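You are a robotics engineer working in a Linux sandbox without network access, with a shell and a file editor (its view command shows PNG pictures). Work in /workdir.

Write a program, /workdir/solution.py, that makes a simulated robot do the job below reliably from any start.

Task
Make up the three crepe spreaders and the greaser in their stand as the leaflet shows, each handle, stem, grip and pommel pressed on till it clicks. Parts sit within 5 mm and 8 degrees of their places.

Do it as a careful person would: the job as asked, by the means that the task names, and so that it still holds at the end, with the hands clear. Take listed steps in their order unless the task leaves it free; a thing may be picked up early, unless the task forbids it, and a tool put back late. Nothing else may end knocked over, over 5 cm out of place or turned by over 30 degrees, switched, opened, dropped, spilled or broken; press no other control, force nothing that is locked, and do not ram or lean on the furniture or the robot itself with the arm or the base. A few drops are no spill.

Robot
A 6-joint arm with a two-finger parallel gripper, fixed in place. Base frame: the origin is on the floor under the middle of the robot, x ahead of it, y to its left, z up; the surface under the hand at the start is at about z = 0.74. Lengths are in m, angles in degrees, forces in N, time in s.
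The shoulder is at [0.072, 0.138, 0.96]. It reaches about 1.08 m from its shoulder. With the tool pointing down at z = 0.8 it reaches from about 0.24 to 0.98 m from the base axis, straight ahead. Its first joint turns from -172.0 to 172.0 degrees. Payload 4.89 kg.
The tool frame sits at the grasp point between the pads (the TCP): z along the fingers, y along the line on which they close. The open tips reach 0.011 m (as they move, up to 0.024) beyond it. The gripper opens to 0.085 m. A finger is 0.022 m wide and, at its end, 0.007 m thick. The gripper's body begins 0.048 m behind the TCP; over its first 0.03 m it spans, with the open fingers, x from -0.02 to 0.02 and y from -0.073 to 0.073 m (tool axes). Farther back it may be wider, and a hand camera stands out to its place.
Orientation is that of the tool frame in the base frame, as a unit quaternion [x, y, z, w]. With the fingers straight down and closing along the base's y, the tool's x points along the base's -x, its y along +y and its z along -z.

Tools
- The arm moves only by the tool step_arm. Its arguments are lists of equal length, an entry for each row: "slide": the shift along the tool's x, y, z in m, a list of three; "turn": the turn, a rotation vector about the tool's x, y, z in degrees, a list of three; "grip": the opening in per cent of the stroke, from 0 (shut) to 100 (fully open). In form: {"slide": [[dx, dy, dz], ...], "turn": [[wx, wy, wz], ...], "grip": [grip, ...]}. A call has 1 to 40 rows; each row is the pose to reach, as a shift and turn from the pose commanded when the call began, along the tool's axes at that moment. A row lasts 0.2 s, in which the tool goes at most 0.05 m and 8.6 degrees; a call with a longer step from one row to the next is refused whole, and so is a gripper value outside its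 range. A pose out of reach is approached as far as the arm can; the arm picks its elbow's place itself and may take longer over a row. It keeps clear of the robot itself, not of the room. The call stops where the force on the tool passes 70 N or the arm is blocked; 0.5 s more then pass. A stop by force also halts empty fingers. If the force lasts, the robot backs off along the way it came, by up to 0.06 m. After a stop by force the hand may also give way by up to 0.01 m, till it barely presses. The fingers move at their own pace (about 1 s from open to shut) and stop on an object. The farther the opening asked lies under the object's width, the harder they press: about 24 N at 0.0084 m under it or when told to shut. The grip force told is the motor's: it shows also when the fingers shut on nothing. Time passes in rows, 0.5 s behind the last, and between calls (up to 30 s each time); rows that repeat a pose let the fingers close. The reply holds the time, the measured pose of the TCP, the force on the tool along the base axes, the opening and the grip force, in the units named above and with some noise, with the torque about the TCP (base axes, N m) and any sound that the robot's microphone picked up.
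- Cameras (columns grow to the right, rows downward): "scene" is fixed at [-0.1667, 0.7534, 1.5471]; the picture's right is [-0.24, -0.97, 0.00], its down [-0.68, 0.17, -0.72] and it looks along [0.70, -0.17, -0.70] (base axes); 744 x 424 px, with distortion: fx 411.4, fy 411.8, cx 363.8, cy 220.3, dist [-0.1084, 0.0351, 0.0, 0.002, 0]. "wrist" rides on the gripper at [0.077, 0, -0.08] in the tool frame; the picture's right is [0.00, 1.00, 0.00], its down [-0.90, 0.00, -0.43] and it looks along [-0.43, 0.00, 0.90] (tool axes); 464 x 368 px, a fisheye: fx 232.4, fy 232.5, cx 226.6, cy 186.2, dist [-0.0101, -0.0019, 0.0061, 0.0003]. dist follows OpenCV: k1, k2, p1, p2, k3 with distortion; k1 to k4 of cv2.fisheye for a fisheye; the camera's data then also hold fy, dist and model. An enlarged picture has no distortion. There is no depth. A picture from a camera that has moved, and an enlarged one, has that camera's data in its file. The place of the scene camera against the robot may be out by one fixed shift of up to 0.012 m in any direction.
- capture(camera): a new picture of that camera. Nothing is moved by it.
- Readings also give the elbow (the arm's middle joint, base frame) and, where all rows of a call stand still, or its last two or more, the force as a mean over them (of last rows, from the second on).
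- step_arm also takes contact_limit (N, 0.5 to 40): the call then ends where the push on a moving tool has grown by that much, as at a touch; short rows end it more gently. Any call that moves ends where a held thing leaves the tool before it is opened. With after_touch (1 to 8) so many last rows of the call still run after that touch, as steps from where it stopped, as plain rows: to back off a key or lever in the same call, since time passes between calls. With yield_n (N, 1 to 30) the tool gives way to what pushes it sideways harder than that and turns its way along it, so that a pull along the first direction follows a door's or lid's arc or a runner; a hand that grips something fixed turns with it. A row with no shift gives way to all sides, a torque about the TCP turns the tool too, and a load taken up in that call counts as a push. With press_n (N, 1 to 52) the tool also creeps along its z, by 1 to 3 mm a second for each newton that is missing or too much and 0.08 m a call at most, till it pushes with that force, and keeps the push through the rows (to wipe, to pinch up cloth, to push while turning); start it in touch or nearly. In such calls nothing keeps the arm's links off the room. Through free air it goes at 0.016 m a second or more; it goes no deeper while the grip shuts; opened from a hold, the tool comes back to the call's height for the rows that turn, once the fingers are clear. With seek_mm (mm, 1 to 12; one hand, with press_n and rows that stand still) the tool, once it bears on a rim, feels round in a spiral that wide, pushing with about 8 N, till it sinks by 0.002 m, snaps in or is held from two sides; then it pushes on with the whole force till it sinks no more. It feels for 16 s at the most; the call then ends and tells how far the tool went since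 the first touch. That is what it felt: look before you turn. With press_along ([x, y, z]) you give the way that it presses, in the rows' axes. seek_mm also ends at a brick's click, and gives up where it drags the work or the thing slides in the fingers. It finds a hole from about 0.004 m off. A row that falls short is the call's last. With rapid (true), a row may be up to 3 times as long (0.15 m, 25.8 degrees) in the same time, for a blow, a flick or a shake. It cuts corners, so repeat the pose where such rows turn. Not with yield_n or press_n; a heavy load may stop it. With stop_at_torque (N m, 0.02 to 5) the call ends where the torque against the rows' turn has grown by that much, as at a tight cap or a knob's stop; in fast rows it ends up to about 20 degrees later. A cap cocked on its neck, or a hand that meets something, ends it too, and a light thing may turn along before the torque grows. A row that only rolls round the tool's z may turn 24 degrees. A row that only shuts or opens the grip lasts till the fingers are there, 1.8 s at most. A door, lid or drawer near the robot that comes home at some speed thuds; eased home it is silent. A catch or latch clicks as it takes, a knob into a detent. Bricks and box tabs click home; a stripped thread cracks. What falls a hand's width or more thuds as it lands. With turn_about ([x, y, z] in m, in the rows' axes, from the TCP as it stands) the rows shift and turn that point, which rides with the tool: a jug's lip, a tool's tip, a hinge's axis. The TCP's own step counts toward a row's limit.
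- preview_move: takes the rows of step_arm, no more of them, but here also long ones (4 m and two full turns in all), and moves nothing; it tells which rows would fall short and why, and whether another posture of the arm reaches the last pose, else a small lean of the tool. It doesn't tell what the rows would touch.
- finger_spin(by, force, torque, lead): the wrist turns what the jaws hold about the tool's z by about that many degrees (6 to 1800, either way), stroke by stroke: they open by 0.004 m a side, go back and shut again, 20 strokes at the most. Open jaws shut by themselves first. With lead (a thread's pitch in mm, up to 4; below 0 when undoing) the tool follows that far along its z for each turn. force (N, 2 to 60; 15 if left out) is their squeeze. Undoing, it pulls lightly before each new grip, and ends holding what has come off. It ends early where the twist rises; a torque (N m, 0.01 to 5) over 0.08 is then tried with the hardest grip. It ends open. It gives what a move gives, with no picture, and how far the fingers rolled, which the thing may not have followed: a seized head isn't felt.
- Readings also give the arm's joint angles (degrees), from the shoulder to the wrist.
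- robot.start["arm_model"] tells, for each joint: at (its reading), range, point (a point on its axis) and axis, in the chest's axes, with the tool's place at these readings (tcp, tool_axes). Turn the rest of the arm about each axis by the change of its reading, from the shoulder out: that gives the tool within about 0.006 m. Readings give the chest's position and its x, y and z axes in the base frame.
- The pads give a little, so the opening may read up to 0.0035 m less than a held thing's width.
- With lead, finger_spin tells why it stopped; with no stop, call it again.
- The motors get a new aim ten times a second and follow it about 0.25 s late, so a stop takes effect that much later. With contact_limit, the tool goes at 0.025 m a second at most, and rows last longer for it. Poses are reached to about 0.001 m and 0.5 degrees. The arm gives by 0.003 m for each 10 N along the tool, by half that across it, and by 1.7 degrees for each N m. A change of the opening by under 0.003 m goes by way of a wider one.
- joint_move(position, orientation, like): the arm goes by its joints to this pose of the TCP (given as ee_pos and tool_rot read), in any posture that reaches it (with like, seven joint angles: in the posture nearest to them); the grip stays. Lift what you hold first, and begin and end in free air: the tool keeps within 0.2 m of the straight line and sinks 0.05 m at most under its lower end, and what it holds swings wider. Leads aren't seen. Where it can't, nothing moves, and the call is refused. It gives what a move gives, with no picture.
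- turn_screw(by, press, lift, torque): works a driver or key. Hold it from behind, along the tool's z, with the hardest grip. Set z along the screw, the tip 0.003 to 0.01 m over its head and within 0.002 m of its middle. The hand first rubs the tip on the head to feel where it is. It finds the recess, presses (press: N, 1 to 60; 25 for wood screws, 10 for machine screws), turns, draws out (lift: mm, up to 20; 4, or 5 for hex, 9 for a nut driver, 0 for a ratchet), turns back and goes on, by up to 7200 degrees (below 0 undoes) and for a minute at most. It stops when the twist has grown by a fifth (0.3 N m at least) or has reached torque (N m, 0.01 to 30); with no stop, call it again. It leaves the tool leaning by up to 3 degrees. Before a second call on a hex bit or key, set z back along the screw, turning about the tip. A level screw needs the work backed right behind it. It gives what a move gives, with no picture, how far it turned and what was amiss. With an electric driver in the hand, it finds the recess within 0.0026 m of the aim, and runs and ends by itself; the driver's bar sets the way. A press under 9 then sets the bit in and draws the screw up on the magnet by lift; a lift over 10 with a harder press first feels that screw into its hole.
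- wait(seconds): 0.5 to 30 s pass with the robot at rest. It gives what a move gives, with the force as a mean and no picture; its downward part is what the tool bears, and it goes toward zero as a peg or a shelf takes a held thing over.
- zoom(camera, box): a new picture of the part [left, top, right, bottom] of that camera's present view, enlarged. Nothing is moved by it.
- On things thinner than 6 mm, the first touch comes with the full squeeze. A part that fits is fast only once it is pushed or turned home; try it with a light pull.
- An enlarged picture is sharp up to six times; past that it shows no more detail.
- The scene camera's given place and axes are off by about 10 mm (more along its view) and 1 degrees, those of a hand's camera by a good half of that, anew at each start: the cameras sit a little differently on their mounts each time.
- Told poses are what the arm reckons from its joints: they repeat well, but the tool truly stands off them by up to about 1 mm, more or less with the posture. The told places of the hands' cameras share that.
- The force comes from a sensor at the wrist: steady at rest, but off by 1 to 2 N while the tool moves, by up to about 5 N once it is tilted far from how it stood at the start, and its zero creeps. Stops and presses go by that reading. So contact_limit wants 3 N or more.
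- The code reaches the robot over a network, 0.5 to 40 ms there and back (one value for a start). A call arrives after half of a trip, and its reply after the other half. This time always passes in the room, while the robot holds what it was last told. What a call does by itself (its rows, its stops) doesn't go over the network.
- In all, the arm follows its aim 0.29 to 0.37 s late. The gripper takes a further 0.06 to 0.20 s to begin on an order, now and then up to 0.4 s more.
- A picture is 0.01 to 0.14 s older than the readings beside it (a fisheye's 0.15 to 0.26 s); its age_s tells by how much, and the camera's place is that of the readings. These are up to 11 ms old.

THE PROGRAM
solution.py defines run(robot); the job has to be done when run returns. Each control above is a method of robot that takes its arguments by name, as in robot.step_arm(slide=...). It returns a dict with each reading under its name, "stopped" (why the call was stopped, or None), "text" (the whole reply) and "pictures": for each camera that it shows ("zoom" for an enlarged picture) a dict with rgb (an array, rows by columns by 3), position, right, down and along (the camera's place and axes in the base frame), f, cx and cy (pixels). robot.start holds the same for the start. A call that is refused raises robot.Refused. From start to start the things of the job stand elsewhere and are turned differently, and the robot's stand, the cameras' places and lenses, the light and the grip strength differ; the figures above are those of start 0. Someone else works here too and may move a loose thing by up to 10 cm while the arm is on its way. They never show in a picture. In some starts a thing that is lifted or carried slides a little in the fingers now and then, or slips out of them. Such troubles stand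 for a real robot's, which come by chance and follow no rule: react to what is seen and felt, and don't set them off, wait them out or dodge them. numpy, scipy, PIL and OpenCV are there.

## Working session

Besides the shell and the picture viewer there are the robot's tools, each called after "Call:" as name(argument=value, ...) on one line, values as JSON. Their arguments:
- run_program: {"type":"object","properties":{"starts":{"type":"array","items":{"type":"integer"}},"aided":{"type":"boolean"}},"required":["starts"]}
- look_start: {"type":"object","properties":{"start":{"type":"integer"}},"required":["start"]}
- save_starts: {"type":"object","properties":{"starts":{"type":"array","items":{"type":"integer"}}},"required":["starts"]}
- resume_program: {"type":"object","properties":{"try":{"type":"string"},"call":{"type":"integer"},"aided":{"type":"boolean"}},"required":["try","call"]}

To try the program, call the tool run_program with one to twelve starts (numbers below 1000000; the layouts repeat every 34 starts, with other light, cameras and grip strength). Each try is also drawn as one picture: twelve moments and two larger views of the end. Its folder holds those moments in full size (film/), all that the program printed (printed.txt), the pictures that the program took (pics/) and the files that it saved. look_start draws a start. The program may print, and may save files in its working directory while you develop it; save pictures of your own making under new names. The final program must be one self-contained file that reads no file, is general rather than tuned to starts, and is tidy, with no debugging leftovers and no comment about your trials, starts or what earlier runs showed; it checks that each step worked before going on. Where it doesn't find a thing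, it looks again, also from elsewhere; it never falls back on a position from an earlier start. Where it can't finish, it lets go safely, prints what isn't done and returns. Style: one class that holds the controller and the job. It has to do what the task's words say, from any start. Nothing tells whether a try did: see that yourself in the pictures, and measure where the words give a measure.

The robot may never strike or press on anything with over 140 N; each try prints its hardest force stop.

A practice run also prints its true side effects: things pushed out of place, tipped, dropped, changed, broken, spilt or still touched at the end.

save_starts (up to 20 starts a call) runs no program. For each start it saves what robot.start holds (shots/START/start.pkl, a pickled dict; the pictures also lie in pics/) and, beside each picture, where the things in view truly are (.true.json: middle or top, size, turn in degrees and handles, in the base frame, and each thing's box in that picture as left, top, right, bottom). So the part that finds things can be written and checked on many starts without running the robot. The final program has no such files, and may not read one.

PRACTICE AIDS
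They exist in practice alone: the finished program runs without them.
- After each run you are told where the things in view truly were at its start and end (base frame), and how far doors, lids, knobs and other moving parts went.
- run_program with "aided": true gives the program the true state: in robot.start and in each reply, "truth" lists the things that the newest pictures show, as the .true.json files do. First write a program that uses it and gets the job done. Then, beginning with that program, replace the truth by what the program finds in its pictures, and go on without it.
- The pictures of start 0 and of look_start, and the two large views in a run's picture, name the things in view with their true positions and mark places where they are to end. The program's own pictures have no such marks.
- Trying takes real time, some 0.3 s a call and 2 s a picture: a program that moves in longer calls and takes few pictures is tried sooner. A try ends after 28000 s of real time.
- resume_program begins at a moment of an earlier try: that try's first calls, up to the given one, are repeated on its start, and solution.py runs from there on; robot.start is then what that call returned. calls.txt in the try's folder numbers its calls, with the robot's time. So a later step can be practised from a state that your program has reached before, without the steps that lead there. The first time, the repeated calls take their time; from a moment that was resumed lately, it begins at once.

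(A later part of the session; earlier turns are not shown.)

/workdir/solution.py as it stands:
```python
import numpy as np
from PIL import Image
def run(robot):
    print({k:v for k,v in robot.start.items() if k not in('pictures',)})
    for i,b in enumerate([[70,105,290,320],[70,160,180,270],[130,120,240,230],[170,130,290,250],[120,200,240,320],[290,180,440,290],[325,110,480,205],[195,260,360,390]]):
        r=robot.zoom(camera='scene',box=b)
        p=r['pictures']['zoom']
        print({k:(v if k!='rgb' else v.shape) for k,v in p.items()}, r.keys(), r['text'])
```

View /workdir/runs/001_start0/pics/001_zoom.png

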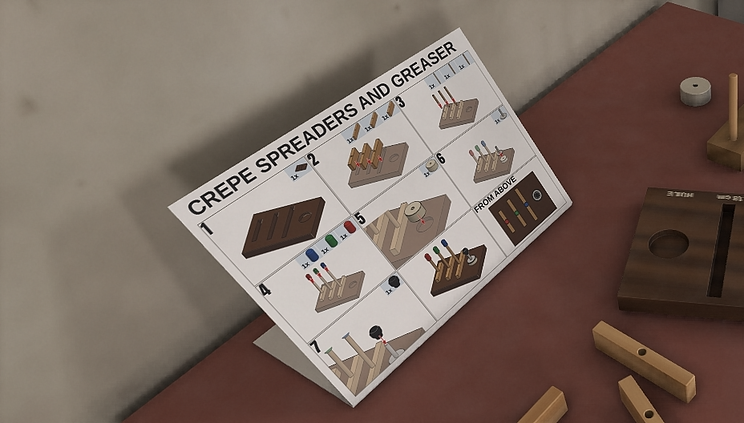

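View /workdir/runs/001_start0/pics/002_zoom.png

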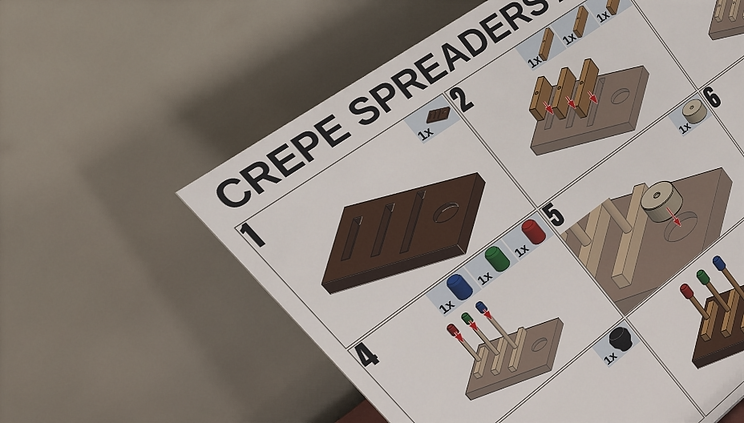

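View /workdir/runs/001_start0/pics/004_zoom.png

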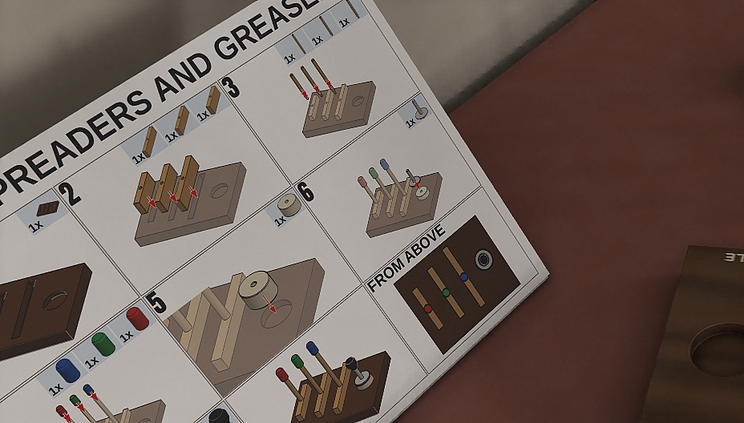

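View /workdir/runs/001_start0/pics/006_zoom.png

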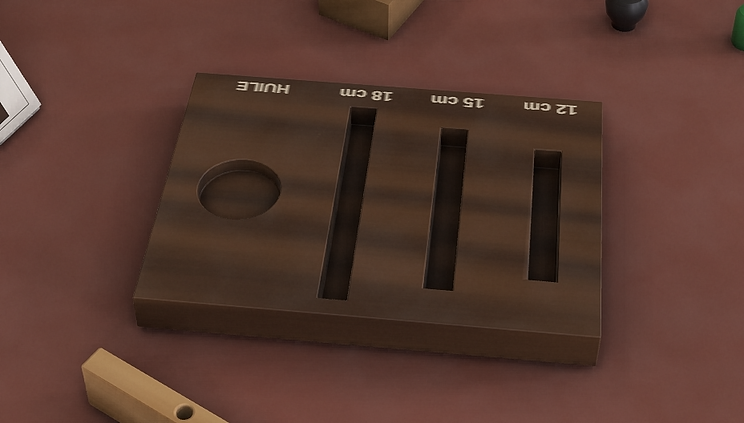

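View /workdir/runs/001_start0/pics/007_zoom.png

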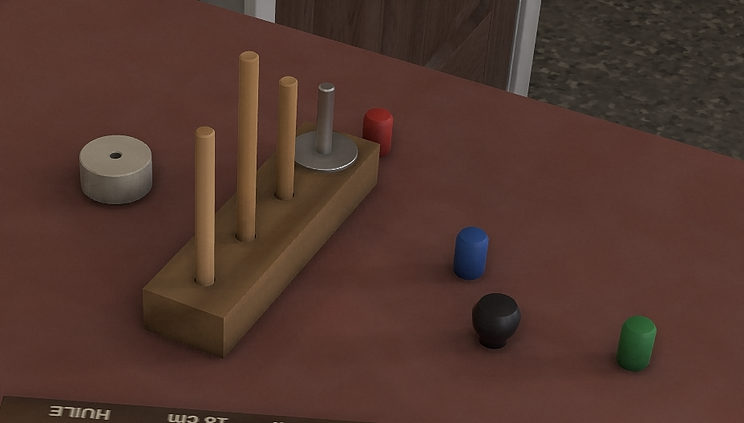

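View /workdir/runs/001_start0/film.png

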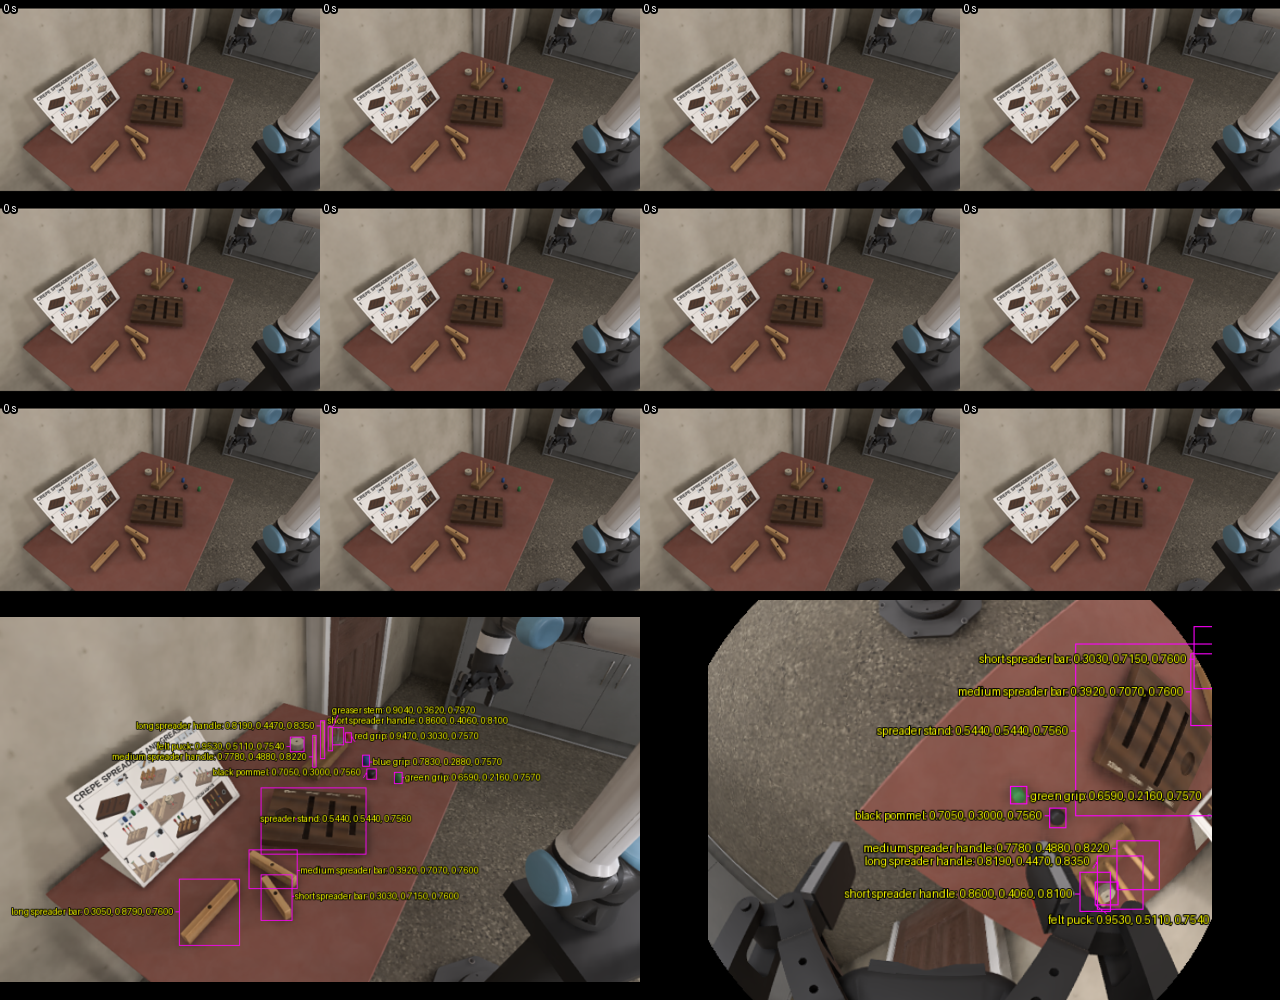

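```bash
cd /workdir; cat > mont.py <<'E'
import sys,cv2,numpy as np
def mont(files,cols,out,scale=1):
    ims=[cv2.imread(f) for f in files]
    h=max(i.shape[0] for i in ims);w=max(i.shape[1] for i in ims)
    rows=(len(ims)+cols-1)//cols
    M=np.zeros((rows*h,cols*w,3),np.uint8)
    for k,i in enumerate(ims):
        M[k//cols*h:k//cols*h+i.shape[0],k%cols*w:k%cols*w+i.shape[1]]=i
    if scale!=1: M=cv2.resize(M,None,fx=scale,fy=scale,interpolation=cv2.INTER_AREA if scale<1 else cv2.INTER_CUBIC)
    cv2.imwrite(out,M)
if __name__=='__main__':
    mont(sys.argv[4:],int(sys.argv[2]),sys.argv[1],float(sys.argv[3]))
E
mkdir -p tmp; python3 mont.py tmp/a.png 2 1 shots/{1,2,3,4,5,6}/pics/000_scene.png; python3 mont.py tmp/b.png 2 1 shots/{7,8,9,10,11,12}/pics/000_scene.png;  python3 mont.py tmp/c.png 2 1 shots/{13,14,15,16,17,18}/pics/000_scene.png
python3 - <<'E'
import pickle,json,numpy as np
for s in range(20):
    d=pickle.load(open(f'shots/{s}/start.pkl','rb'))
    t=json.load(open(f'shots/{s}/pics/000_scene.true.json'))['things']
    p=d['pictures']['scene']
    print(s,d['ee_pos'],d['tool_rot'],d['chest position'],d['joint angles'],p['position'],p['along'],p['f'],p['rgb'].shape,d['pictures']['wrist']['f'],len(t))
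    print('   ',' | '.join(f"{x['name'].replace('spreader ','')} {x['centre'][0]:.2f},{x['centre'][1]:.2f},{x['foot_top_z'][0]:.3f} {x['yaw']:.0f}" for x in t))
E
```

```text
0 [0.5524, 0.093, 1.0842] [0.0, 1.0, -0.001, 0.0] [0.0001, -0.0, 0.9602] [-4.8, -0.6, 0.0, 99.2, 98.6, 90.1, -4.8] [-0.1667  0.7534  1.5471] [ 0.6954 -0.1698 -0.6983] 411.4 (424, 744, 3) 232.4 13
    stand 0.54,0.54,0.740 69 | short bar 0.30,0.71,0.740 -71 | medium bar 0.39,0.71,0.740 131 | long bar 0.30,0.88,0.740 -137 | felt puck 0.95,0.51,0.740 173 | short handle 0.86,0.41,0.748 -45 | red grip 0.95,0.30,0.740 115 | medium handle 0.78,0.49,0.748 -45 | green grip 0.66,0.22,0.740 -118 | long handle 0.82,0.45,0.748 -45 | blue grip 0.78,0.29,0.740 156 | greaser stem 0.90,0.36,0.760 -45 | black pommel 0.70,0.30,0.740 51
1 [0.5062, 0.2205, 1.046] [0.0, 1.0, 0.0, 0.0] [-0.0, -0.0001, 0.9599] [10.6, 0.0, 0.0, 104.4, 104.3, 90.0, 10.7] [-0.2914  0.7508  1.9644] [ 0.641  -0.184  -0.7451] 537.0 (424, 744, 3) 232.4 13
    stand 0.62,0.51,0.740 -43 | short bar 0.41,0.68,0.740 143 | medium bar 0.47,0.63,0.740 -50 | long bar 0.40,0.53,0.740 -134 | felt puck 0.50,0.34,0.740 -118 | short handle 0.92,0.28,0.748 -45 | red grip 0.53,0.26,0.740 161 | medium handle 0.83,0.36,0.748 -45 | green grip 0.62,0.30,0.740 -155 | long handle 0.88,0.32,0.748 -45 | blue grip 0.83,0.61,0.740 140 | greaser stem 0.96,0.23,0.760 -45 | black pommel 0.77,0.23,0.740 -126
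2 [0.1261, 0.4365, 1.0042] [0.0, 1.0, 0.001, -0.001] [-0.0001, 0.0001, 0.9598] [63.6, -6.4, 0.0, 116.7, 110.3, 89.9, 63.7] [ 0.5374 -0.1956  1.6136] [-0.0754  0.6591 -0.7483] 438.7 (424, 744, 3) 232.4 13
    stand 0.47,0.55,0.740 -41 | short bar 0.26,0.48,0.740 -147 | medium bar 0.21,0.80,0.740 -61 | long bar 0.27,0.74,0.740 -50 | felt puck 0.68,0.24,0.740 -69 | short handle 0.73,0.33,0.748 -52 | red grip 0.45,0.31,0.740 -24 | medium handle 0.66,0.42,0.748 -52 | green grip 0.61,0.20,0.740 47 | long handle 0.70,0.37,0.748 -52 | blue grip 0.78,0.56,0.740 105 | greaser stem 0.77,0.28,0.760 -52 | black pommel 0.50,0.15,0.740 -31
3 [0.6133, 0.111, 1.1059] [0.0, 1.0, 0.001, 0.0] [-0.0001, -0.0002, 0.9601] [-2.5, 7.8, 0.0, 87.1, 94.9, 89.9, -2.5] [-0.0397  0.6564  1.6277] [ 0.5927 -0.1121 -0.7976] 396.0 (424, 744, 3) 232.4 13
    stand 0.51,0.47,0.740 42 | short bar 0.44,0.82,0.740 -138 | medium bar 0.54,0.77,0.740 129 | long bar 0.28,0.73,0.740 46 | felt puck 0.89,0.53,0.740 45 | short handle 0.84,0.41,0.748 -50 | red grip 0.69,0.38,0.740 20 | medium handle 0.77,0.49,0.748 -50 | green grip 0.96,0.54,0.740 86 | long handle 0.81,0.45,0.748 -50 | blue grip 0.55,0.27,0.740 -51 | greaser stem 0.88,0.36,0.760 -50 | black pommel 0.59,0.67,0.740 -46
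4 [0.1386, 0.5316, 1.029] [0.0, 1.0, -0.001, 0.0] [0.0001, -0.0002, 0.9599] [67.1, 6.1, 0.0, 100.4, 106.4, 90.0, 67.2] [ 0.6508 -0.2087  1.678 ] [-0.0711  0.6822 -0.7277] 537.0 (424, 744, 3) 232.4 13
    stand 0.61,0.58,0.740 -47 | short bar 0.35,0.83,0.740 -27 | medium bar 0.44,0.68,0.740 -51 | long bar 0.42,0.78,0.740 157 | felt puck 0.84,0.64,0.740 -169 | short handle 0.90,0.33,0.748 -30 | red grip 0.53,0.27,0.740 39 | medium handle 0.80,0.39,0.748 -30 | green grip 0.46,0.44,0.740 -115 | long handle 0.85,0.36,0.748 -30 | blue grip 0.58,0.40,0.740 -136 | greaser stem 0.96,0.30,0.760 -30 | black pommel 0.70,0.36,0.740 -30
5 [0.3952, 0.4281, 1.0991] [0.0, 1.0, 0.001, 0.001] [0.0001, 0.0, 0.9601] [37.6, 4.9, 0.0, 91.3, 96.4, 89.9, 37.6] [-0.2788  0.7387  1.5978] [ 0.6876 -0.1515 -0.7101] 419.6 (424, 744, 3) 232.4 13
    stand 0.41,0.39,0.740 50 | short bar 0.38,0.78,0.740 133 | medium bar 0.57,0.65,0.740 69 | long bar 0.15,0.61,0.740 -91 | felt puck 0.50,0.17,0.740 155 | short handle 0.82,0.48,0.748 -34 | red grip 0.55,0.57,0.740 -178 | medium handle 0.72,0.54,0.748 -34 | green grip 0.78,0.35,0.740 -48 | long handle 0.77,0.51,0.748 -34 | blue grip 0.64,0.20,0.740 73 | greaser stem 0.87,0.44,0.760 -34 | black pommel 0.85,0.27,0.740 -111
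6 [0.6384, 0.021, 1.0584] [0.0, 1.0, 0.0, 0.0] [0.0001, -0.0, 0.9602] [-11.3, 10.6, 0.0, 90.7, 101.4, 90.0, -11.4] [-0.1784  0.6077  1.6106] [ 0.6796 -0.1129 -0.7248] 458.2 (424, 744, 3) 232.4 14
    stand 0.59,0.48,0.740 133 | short bar 0.25,0.52,0.740 -161 | medium bar 0.38,0.57,0.740 -61 | long bar 0.38,0.77,0.740 163 | felt puck 0.84,0.44,0.740 140 | short handle 0.79,0.22,0.748 -20 | red grip 0.43,0.34,0.740 -74 | medium handle 0.69,0.26,0.748 -20 | green grip 0.82,0.36,0.740 -65 | long handle 0.74,0.24,0.748 -20 | blue grip 0.56,0.11,0.740 -174 | greaser stem 0.85,0.20,0.760 -20 | black pommel 0.97,0.30,0.740 112 | drilled block 0.77,0.23,0.740 -20
7 [0.6018, 0.0901, 1.0719] [0.0, 1.0, -0.001, -0.001] [0.0001, 0.0, 0.9601] [-4.7, 6.4, 0.0, 93.6, 99.9, 90.1, -4.7] [-0.0809  0.6433  1.6703] [ 0.5988 -0.1981 -0.776 ] 413.0 (424, 744, 3) 232.4 14
    stand 0.56,0.42,0.740 -140 | short bar 0.33,0.78,0.740 -177 | medium bar 0.43,0.65,0.740 -117 | long bar 0.29,0.55,0.740 -77 | felt puck 0.70,0.21,0.740 68 | short handle 0.87,0.23,0.748 -53 | red grip 0.67,0.11,0.740 37 | medium handle 0.80,0.32,0.748 -53 | green grip 0.88,0.34,0.740 -84 | long handle 0.83,0.28,0.748 -53 | blue grip 0.80,0.14,0.740 -149 | greaser stem 0.91,0.18,0.760 -53 | black pommel 0.61,0.15,0.740 81 | drilled block 0.85,0.25,0.740 -53
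8 [0.5135, 0.2244, 1.0064] [0.0, 1.0, 0.0, 0.0] [0.0002, 0.0, 0.96] [10.9, 2.8, 0.0, 107.6, 110.3, 90.0, 10.9] [-0.174   0.5533  1.5082] [ 0.7397 -0.0497 -0.6711] 443.7 (424, 744, 3) 232.4 14
    stand 0.58,0.39,0.740 49 | short bar 0.38,0.48,0.740 107 | medium bar 0.27,0.46,0.740 -143 | long bar 0.34,0.68,0.740 -19 | felt puck 0.66,0.17,0.740 2 | short handle 0.82,0.23,0.748 -41 | red grip 0.95,0.36,0.740 52 | medium handle 0.73,0.30,0.748 -41 | green grip 0.93,0.27,0.740 -127 | long handle 0.77,0.26,0.748 -41 | blue grip 0.81,0.38,0.740 -129 | greaser stem 0.86,0.18,0.760 -41 | black pommel 0.82,0.10,0.740 -78 | drilled block 0.80,0.24,0.740 -41
9 [0.1819, 0.5239, 1.0417] [0.0, 1.0, 0.0, 0.0] [0.0001, 0.0001, 0.96] [62.5, 5.7, 0.0, 99.0, 104.7, 90.1, 62.5] [ 0.7192 -0.4001  1.7681] [-0.2358  0.6776 -0.6966] 537.0 (424, 744, 3) 232.4 13
    stand 0.39,0.56,0.740 -140 | short bar 0.19,0.67,0.740 -36 | medium bar 0.32,0.72,0.740 -47 | long bar 0.11,0.73,0.740 -75 | felt puck 0.78,0.50,0.740 35 | short handle 0.73,0.32,0.748 -46 | red grip 0.65,0.26,0.740 66 | medium handle 0.65,0.40,0.748 -46 | green grip 0.35,0.30,0.740 8 | long handle 0.69,0.36,0.748 -46 | blue grip 0.56,0.40,0.740 -102 | greaser stem 0.78,0.27,0.760 -46 | black pommel 0.47,0.34,0.740 83
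10 [0.3834, 0.4239, 1.0055] [0.0, 1.0, 0.001, 0.001] [-0.0, -0.0002, 0.96] [38.1, 6.4, 0.0, 103.7, 110.2, 90.0, 38.1] [-0.6712  0.7163  1.6092] [ 0.793  -0.1489 -0.5907] 537.0 (424, 744, 3) 232.4 14
    stand 0.51,0.50,0.740 -46 | short bar 0.37,0.34,0.740 -134 | medium bar 0.21,0.56,0.740 -89 | long bar 0.13,0.76,0.740 -58 | felt puck 0.51,0.23,0.740 -152 | short handle 0.72,0.26,0.748 -55 | red grip 0.61,0.18,0.740 55 | medium handle 0.65,0.35,0.748 -55 | green grip 0.72,0.13,0.740 68 | long handle 0.68,0.30,0.748 -55 | blue grip 0.78,0.48,0.740 94 | greaser stem 0.75,0.21,0.760 -55 | black pommel 0.42,0.18,0.740 -8 | drilled block 0.70,0.28,0.740 -55
11 [0.5533, -0.0881, 1.101] [0.0, 1.0, 0.0, 0.0] [-0.0001, -0.0001, 0.9599] [-25.6, -0.9, 0.0, 97.0, 96.1, 90.0, -25.6] [-0.1506  0.7548  1.5056] [ 0.6728 -0.3005 -0.676 ] 392.4 (424, 744, 3) 232.4 13
    stand 0.54,0.44,0.740 40 | short bar 0.28,0.53,0.740 -52 | medium bar 0.26,0.62,0.740 -26 | long bar 0.29,0.78,0.740 -33 | felt puck 0.79,0.05,0.740 -40 | short handle 0.83,0.19,0.748 -46 | red grip 0.56,0.23,0.740 -45 | medium handle 0.75,0.27,0.748 -46 | green grip 0.90,0.41,0.740 157 | long handle 0.79,0.23,0.748 -46 | blue grip 0.70,0.16,0.740 -159 | greaser stem 0.87,0.14,0.760 -46 | black pommel 0.61,0.13,0.740 159
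12 [0.452, 0.2041, 1.031] [0.0, 1.0, 0.0, 0.0] [0.0, 0.0001, 0.96] [9.9, -7.5, 0.0, 113.5, 106.0, 90.0, 9.9] [-0.4308  0.7923  1.7737] [ 0.7106 -0.1741 -0.6817] 532.0 (424, 744, 3) 232.4 13
    stand 0.51,0.43,0.740 36 | short bar 0.40,0.57,0.740 152 | medium bar 0.20,0.69,0.740 142 | long bar 0.35,0.65,0.740 116 | felt puck 0.63,0.28,0.740 127 | short handle 0.87,0.32,0.748 -46 | red grip 0.71,0.25,0.740 25 | medium handle 0.79,0.40,0.748 -46 | green grip 0.56,0.23,0.740 -125 | long handle 0.83,0.36,0.748 -46 | blue grip 0.86,0.10,0.740 -140 | greaser stem 0.91,0.27,0.760 -46 | black pommel 0.81,0.20,0.740 179
13 [0.6257, 0.127, 1.008] [0.0, 1.0, 0.0, 0.0] [-0.0001, 0.0001, 0.9598] [-0.7, 12.6, 0.0, 95.9, 108.5, 90.0, -0.7] [-0.4345  0.6061  1.8206] [ 0.6883 -0.0443 -0.7241] 537.0 (424, 744, 3) 232.4 14
    stand 0.55,0.42,0.740 35 | short bar 0.45,0.71,0.740 103 | medium bar 0.29,0.48,0.740 -139 | long bar 0.20,0.70,0.740 -168 | felt puck 0.64,0.22,0.740 -91 | short handle 0.80,0.22,0.748 -58 | red grip 0.77,0.07,0.740 104 | medium handle 0.74,0.32,0.748 -58 | green grip 0.93,0.50,0.740 -171 | long handle 0.77,0.27,0.748 -58 | blue grip 0.92,0.13,0.740 34 | greaser stem 0.83,0.17,0.760 -58 | black pommel 0.70,0.13,0.740 47 | drilled block 0.78,0.24,0.740 -58
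14 [0.2613, 0.4572, 1.0995] [0.0, 1.0, 0.0, -0.001] [-0.0001, -0.0, 0.96] [50.7, -1.1, 0.0, 97.4, 96.3, 90.0, 50.7] [ 0.5984 -0.3033  1.4672] [-0.0696  0.7647 -0.6406] 478.5 (424, 744, 3) 232.4 13
    stand 0.55,0.49,0.740 -45 | short bar 0.38,0.76,0.740 -81 | medium bar 0.40,0.67,0.740 -46 | long bar 0.23,0.77,0.740 -145 | felt puck 0.38,0.38,0.740 171 | short handle 0.83,0.29,0.748 -34 | red grip 0.67,0.21,0.740 152 | medium handle 0.73,0.35,0.748 -34 | green grip 0.67,0.29,0.740 -85 | long handle 0.78,0.32,0.748 -34 | blue grip 0.74,0.54,0.740 70 | greaser stem 0.88,0.25,0.760 -34 | black pommel 0.70,0.16,0.740 -171
15 [0.263, 0.4018, 1.0562] [0.0, 1.0, 0.0, 0.0] [-0.0003, -0.0, 0.96] [45.9, -7.1, 0.0, 109.4, 102.3, 90.0, 45.9] [ 0.4627 -0.2642  1.5124] [ 0.0645  0.736  -0.6739] 490.8 (424, 744, 3) 232.4 13
    stand 0.55,0.58,0.740 -58 | short bar 0.45,0.80,0.740 -60 | medium bar 0.28,0.65,0.740 -35 | long bar 0.20,0.72,0.740 -60 | felt puck 0.72,0.17,0.740 154 | short handle 0.83,0.35,0.748 -46 | red grip 0.96,0.33,0.740 74 | medium handle 0.75,0.44,0.748 -46 | green grip 0.69,0.26,0.740 -149 | long handle 0.79,0.39,0.748 -46 | blue grip 0.42,0.40,0.740 -99 | greaser stem 0.87,0.31,0.760 -46 | black pommel 0.63,0.35,0.740 107
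16 [0.3341, 0.401, 1.0623] [-0.001, 1.0, 0.0, 0.0] [-0.0, -0.0, 0.9601] [39.6, -2.2, 0.0, 104.1, 101.8, 90.0, 39.6] [ 0.941  -0.6867  1.623 ] [-0.2218  0.7649 -0.6048] 537.0 (424, 744, 3) 232.4 13
    stand 0.61,0.28,0.740 134 | short bar 0.38,0.71,0.740 -98 | medium bar 0.37,0.40,0.740 -41 | long bar 0.56,0.59,0.740 -137 | felt puck 0.78,0.10,0.740 -103 | short handle 0.90,0.23,0.748 -45 | red grip 0.68,0.45,0.740 -158 | medium handle 0.81,0.31,0.748 -45 | green grip 0.91,0.10,0.740 -30 | long handle 0.85,0.27,0.748 -45 | blue grip 0.92,0.30,0.740 -111 | greaser stem 0.94,0.19,0.760 -45 | black pommel 0.95,0.07,0.740 -91
17 [0.4544, -0.1267, 1.0489] [0.0, 1.0, 0.0, 0.0] [0.0001, 0.0001, 0.9601] [-36.7, -12.3, 0.0, 114.7, 102.4, 90.0, -36.7] [0.9479 0.7373 1.8102] [-0.0832 -0.752  -0.6539] 537.0 (424, 744, 3) 232.4 13
    stand 0.78,-0.33,0.740 -135 | short bar 0.90,-0.11,0.740 -137 | medium bar 0.85,-0.14,0.740 -142 | long bar 0.98,-0.08,0.740 21 | felt puck 0.40,-0.45,0.740 -53 | short handle 0.54,-0.55,0.748 -135 | red grip 0.60,-0.76,0.740 155 | medium handle 0.62,-0.47,0.748 -135 | green grip 0.48,-0.67,0.740 114 | long handle 0.58,-0.51,0.748 -135 | blue grip 0.33,-0.59,0.740 35 | greaser stem 0.50,-0.59,0.760 -135 | black pommel 0.46,-0.20,0.740 173
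18 [0.4147, 0.3716, 1.0638] [0.0, 1.0, 0.0, 0.0] [-0.0002, 0.0, 0.9599] [31.2, 1.6, 0.0, 100.0, 101.7, 90.0, 31.2] [ 0.6188 -0.4336  1.3985] [ 0.0102  0.8293 -0.5587] 537.0 (424, 744, 3) 232.4 13
    stand 0.61,0.49,0.740 -51 | short bar 0.35,0.58,0.740 -49 | medium bar 0.43,0.59,0.740 -45 | long bar 0.35,0.81,0.740 -143 | felt puck 0.37,0.43,0.740 84 | short handle 0.91,0.29,0.748 -42 | red grip 0.58,0.22,0.740 85 | medium handle 0.82,0.37,0.748 -42 | green grip 0.81,0.20,0.740 -164 | long handle 0.86,0.33,0.748 -42 | blue grip 0.57,0.11,0.740 61 | greaser stem 0.95,0.25,0.760 -42 | black pommel 0.52,0.25,0.740 133
19 [0.5704, 0.1201, 1.0273] [0.001, 1.0, -0.001, 0.0] [0.0001, -0.0, 0.9598] [-1.6, 4.3, 0.0, 102.7, 107.0, 90.1, -1.5] [-0.3471  0.6981  1.4065] [ 0.8187 -0.0746 -0.5693] 449.2 (424, 744, 3) 232.4 13
    stand 0.46,0.43,0.740 133 | short bar 0.39,0.71,0.740 125 | medium bar 0.45,0.70,0.740 133 | long bar 0.21,0.84,0.740 -9 | felt puck 0.62,0.18,0.740 45 | short handle 0.76,0.43,0.748 -44 | red grip 0.59,0.58,0.740 14 | medium handle 0.68,0.52,0.748 -44 | green grip 0.60,0.28,0.740 124 | long handle 0.72,0.48,0.748 -44 | blue grip 0.76,0.32,0.740 -43 | greaser stem 0.81,0.39,0.760 -44 | black pommel 0.88,0.61,0.740 -123
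```

View /workdir/tmp/a.png

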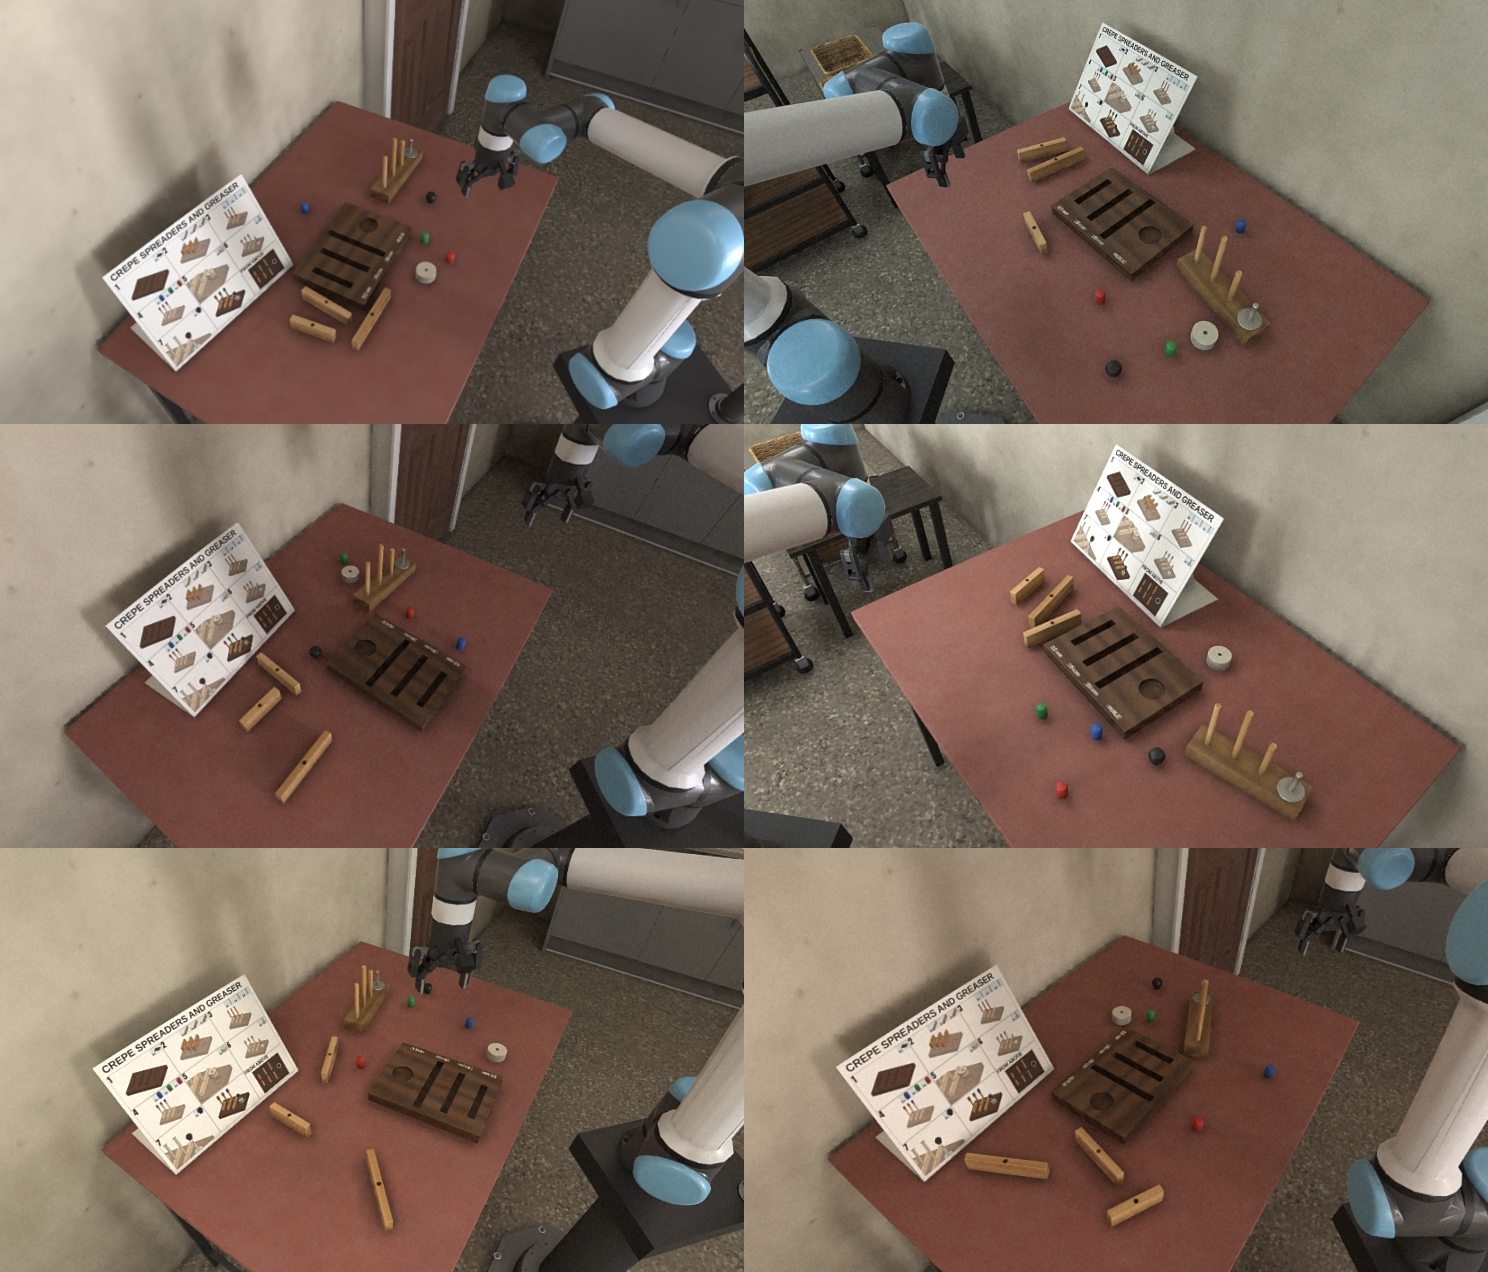

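View /workdir/tmp/b.png

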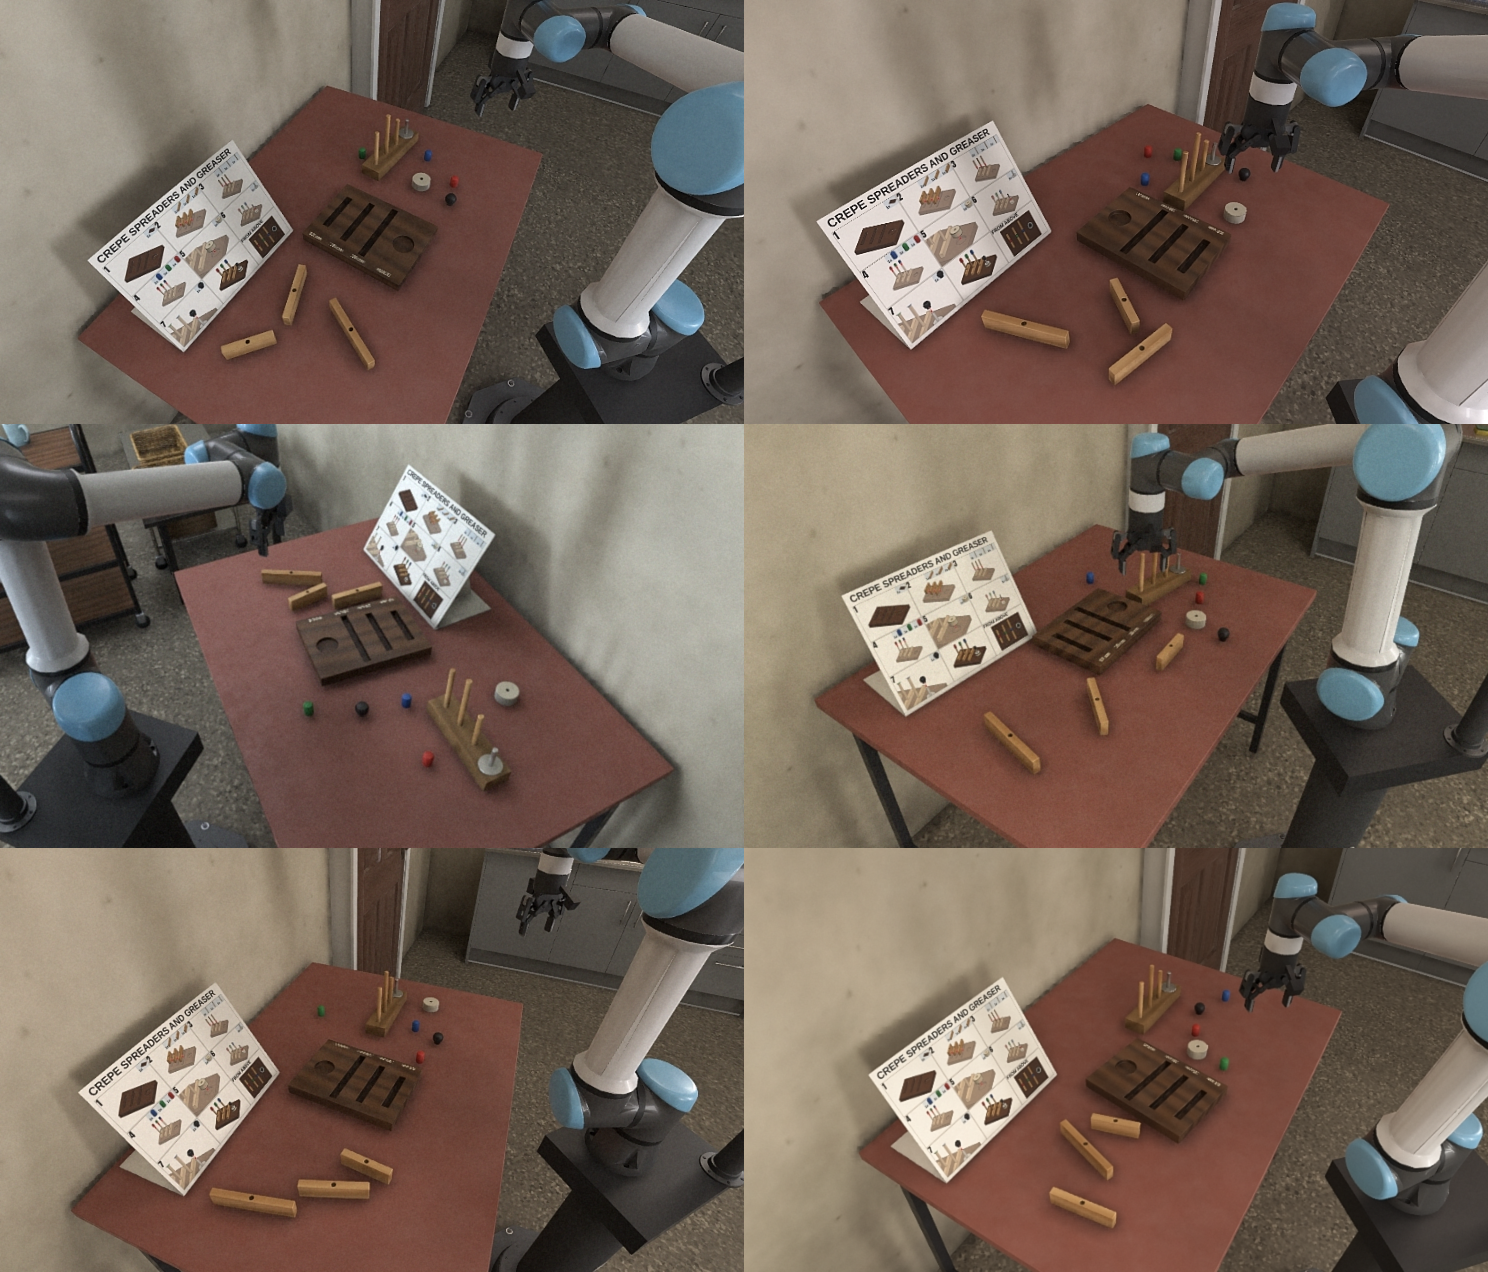

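```bash
cd /workdir; cat > base.py <<'E'
import numpy as np, time, pickle
from scipy.spatial.transform import Rotation as Rot
def tool_R(yaw,tilt=0.0):
    """yaw: heading (deg) of -x of the tool (the way the camera looks); tilt: fingers lean toward the heading"""
    return (Rot.from_euler('z',yaw,degrees=True)*Rot.from_euler('y',180-tilt,degrees=True)).as_matrix()
class B:
    def __init__(s,robot):
        s.r=robot; s.last=robot.start; s.grip=100; s.truth={}
        s.note(robot.start)
    def note(s,r):
        if 'ee_pos' in r:
            s.last=r; s.p=np.array(r['ee_pos']); s.R=Rot.from_quat(r['tool_rot']).as_matrix()
        for t in r.get('truth',[]) or []: s.truth[t['name']]=t
        return r
    def move(s,p,R=None,step=0.045,grip=None,hold=0,**kw):
        R=s.R if R is None else R
        if grip is not None: s.grip=grip
        d=s.R.T@(np.array(p)-s.p); w=Rot.from_matrix(s.R.T@R).as_rotvec(degrees=True)
        n=int(max(1,np.ceil(np.linalg.norm(d)/step),np.ceil(np.linalg.norm(w)/8)))
        k=list(np.arange(1,n+1)/n)+[1]*hold
        return s.note(s.r.step_arm(slide=[list(d*a) for a in k],turn=[list(w*a) for a in k],grip=[s.grip]*len(k),**kw))
    def fingers(s,g,n=1):
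        s.grip=g
        return s.note(s.r.step_arm(slide=[[0,0,0]]*n,turn=[[0,0,0]]*n,grip=[g]*n))
E
cat base.py > solution.py; cat >> solution.py <<'E'
def run(robot):
    b=B(robot)
    T=b.truth
    t=time.time()
    r=b.move([0.5,0.5,1.05],tool_R(45)); print(time.time()-t,r['text'],r.keys(),r['pictures'].keys())
    r=b.move([0.55,0.55,0.98],tool_R(45)); print(time.time()-t,r['text'])
    r=b.move([0.55,0.55,0.98],tool_R(45)); print(time.time()-t,r['text'])
    r=robot.capture(camera='wrist'); print(time.time()-t,r['text'],r.keys(),{k:v for k,v in r['pictures']['wrist'].items() if k!='rgb'})
    for box in ([0,0,464,368],[100,30,360,230],[116,92,348,276],[190,150,267,211],[0,0,150,120]):
        r=robot.zoom(camera='wrist',box=box); print(time.time()-t,r['text'],{k:(v if k!='rgb' else v.shape) for k,v in r['pictures']['zoom'].items()})
    for p in ([0.95,0.51,0.76],[0.9,0.36,0.83],[0.305,0.879,0.765]):
        d=b.R.T@(np.array(p)-b.p)
        r=robot.preview_move(slide=[list(d)],turn=[[0,0,0]],grip=[100]); print(r)
E
```

```text
(no output)
```

Call:
run_program(starts=[0], aided=true)

```text
start 0: the program ran to its end; ended at 7 s after 12 calls; force stops 0; side effects: none; picture: runs/003_start0/film.png
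truly, at the start (base frame, m): spreader stand middle [0.544, 0.544, 0.756], turned 69.0 degrees; short spreader bar middle [0.303, 0.715, 0.76], turned -71.0 degrees; medium spreader bar middle [0.392, 0.707, 0.76], turned 131.0 degrees; long spreader bar middle [0.305, 0.879, 0.76], turned -137.0 degrees; felt puck middle [0.953, 0.511, 0.754], turned 173.0 degrees; short spreader handle middle [0.86, 0.406, 0.81], turned -45.0 degrees; red grip middle [0.947, 0.303, 0.757], turned 115.0 degrees; medium spreader handle middle [0.778, 0.488, 0.822], turned -45.0 degrees; green grip middle [0.659, 0.216, 0.757], turned -118.0 degrees; long spreader handle middle [0.819, 0.447, 0.835], turned -45.0 degrees; blue grip middle [0.783, 0.288, 0.757], turned 156.0 degrees; greaser stem middle [0.904, 0.362, 0.797], turned -45.0 degrees; black pommel middle [0.705, 0.3, 0.756], turned 51.0 degrees
truly, at the end (base frame, m): spreader stand middle [0.544, 0.544, 0.756], turned 69.0 degrees; short spreader bar middle [0.303, 0.715, 0.76], turned -71.0 degrees; medium spreader bar middle [0.392, 0.707, 0.76], turned 131.0 degrees; long spreader bar middle [0.305, 0.879, 0.76], turned -137.0 degrees; felt puck middle [0.953, 0.511, 0.754], turned 173.0 degrees; short spreader handle middle [0.86, 0.406, 0.81], turned -45.0 degrees; red grip middle [0.947, 0.303, 0.757], turned 115.0 degrees; medium spreader handle middle [0.778, 0.488, 0.822], turned -45.0 degrees; green grip middle [0.659, 0.216, 0.757], turned -118.0 degrees; long spreader handle middle [0.819, 0.447, 0.835], turned -45.0 degrees; blue grip middle [0.783, 0.288, 0.757], turned 156.0 degrees; greaser stem middle [0.904, 0.362, 0.797], turned -45.0 degrees; black pommel middle [0.705, 0.3, 0.756], turned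 51.0 degrees; drilled block middle [0.841, 0.425, 0.758], turned -45.0 degrees
 'yaw': -45.0, 'tilt': 0, 'foot_top_z': [0.76, 0.834]}, {'name': 'black pommel', 'centre': [0.705, 0.3, 0.756], 'size': [0.034, 0.034, 0.033], 'yaw': 51.0, 'tilt': 0, 'foot_top_z': [0.74, 0.773]}, {'name': 'drilled block', 'centre': [0.841, 0.425, 0.758], 'size': [0.24, 0.064, 0.036], 'yaw': -45.0, 'tilt': 0, 'foot_top_z': [0.74, 0.776]}], 'pictures': {}}
{'stopped': None, 'text': 'every row is in reach', 'every row is in reach': '', 'truth': [{'name': 'spreader stand', 'centre': [0.544, 0.544, 0.756], 'size': [0.3, 0.22, 0.032], 'yaw': 69.0, 'tilt': 0, 'foot_top_z': [0.74, 0.772]}, {'name': 'short spreader bar', 'centre': [0.303, 0.715, 0.76], 'size': [0.018, 0.12, 0.04], 'yaw': -71.0, 'tilt': 0, 'foot_top_z': [0.74, 0.78]}, {'name': 'medium spreader bar', 'centre': [0.392, 0.707, 0.76], 'size': [0.018, 0.15, 0.04], 'yaw': 131.0, 'tilt': 0, 'foot_top_z': [0.74, 0.78]}, {'name': 'long spreader bar', 'centre': [0.305, 0.879, 0.76], 'size': [0.018, 0.18, 0.04], 'yaw': -137.0, 'tilt': 0, 'foot_top_z': [0.74, 0.78]}, {'name': 'felt puck', 'centre': [0.953, 0.511, 0.754], 'size': [0.055, 0.055, 0.028], 'yaw': 173.0, 'tilt': 0, 'foot_top_z': [0.74, 0.768]}, {'name': 'short spreader handle', 'centre': [0.86, 0.406, 0.81], 'size': [0.013, 0.013, 0.124], 'yaw': -45.0, 'tilt': 0, 'foot_top_z': [0.748, 0.872]}, {'name': 'red grip', 'centre': [0.947, 0.303, 0.757], 'size': [0.023, 0.023, 0.034], 'yaw': 115.0, 'tilt': 0, 'foot_top_z': [0.74, 0.774]}, {'name': 'medium spreader handle', 'centre': [0.778, 0.488, 0.822], 'size': [0.013, 0.013, 0.149], 'yaw': -45.0, 'tilt': 0, 'foot_top_z': [0.748, 0.897]}, {'name': 'green grip', 'centre': [0.659, 0.216, 0.757], 'size': [0.023, 0.023, 0.034], 'yaw': -118.0, 'tilt':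 0, 'foot_top_z': [0.74, 0.774]}, {'name': 'long spreader handle', 'centre': [0.819, 0.447, 0.835], 'size': [0.013, 0.013, 0.174], 'yaw': -45.0, 'tilt': 0, 'foot_top_z': [0.748, 0.922]}, {'name': 'blue grip', 'centre': [0.783, 0.288, 0.757], 'size': [0.023, 0.023, 0.034], 'yaw': 156.0, 'tilt': 0, 'foot_top_z': [0.74, 0.774]}, {'name': 'greaser stem', 'centre': [0.904, 0.362, 0.797], 'size': [0.052, 0.052, 0.074], 'yaw': -45.0, 'tilt': 0, 'foot_top_z': [0.76, 0.834]}, {'name': 'black pommel', 'centre': [0.705, 0.3, 0.756], 'size': [0.034, 0.034, 0.033], 'yaw': 51.0, 'tilt': 0, 'foot_top_z': [0.74, 0.773]}, {'name': 'drilled block', 'centre': [0.841, 0.425, 0.758], 'size': [0.24, 0.064, 0.036], 'yaw': -45.0, 'tilt': 0, 'foot_top_z': [0.74, 0.776]}], 'pictures': {}}
```

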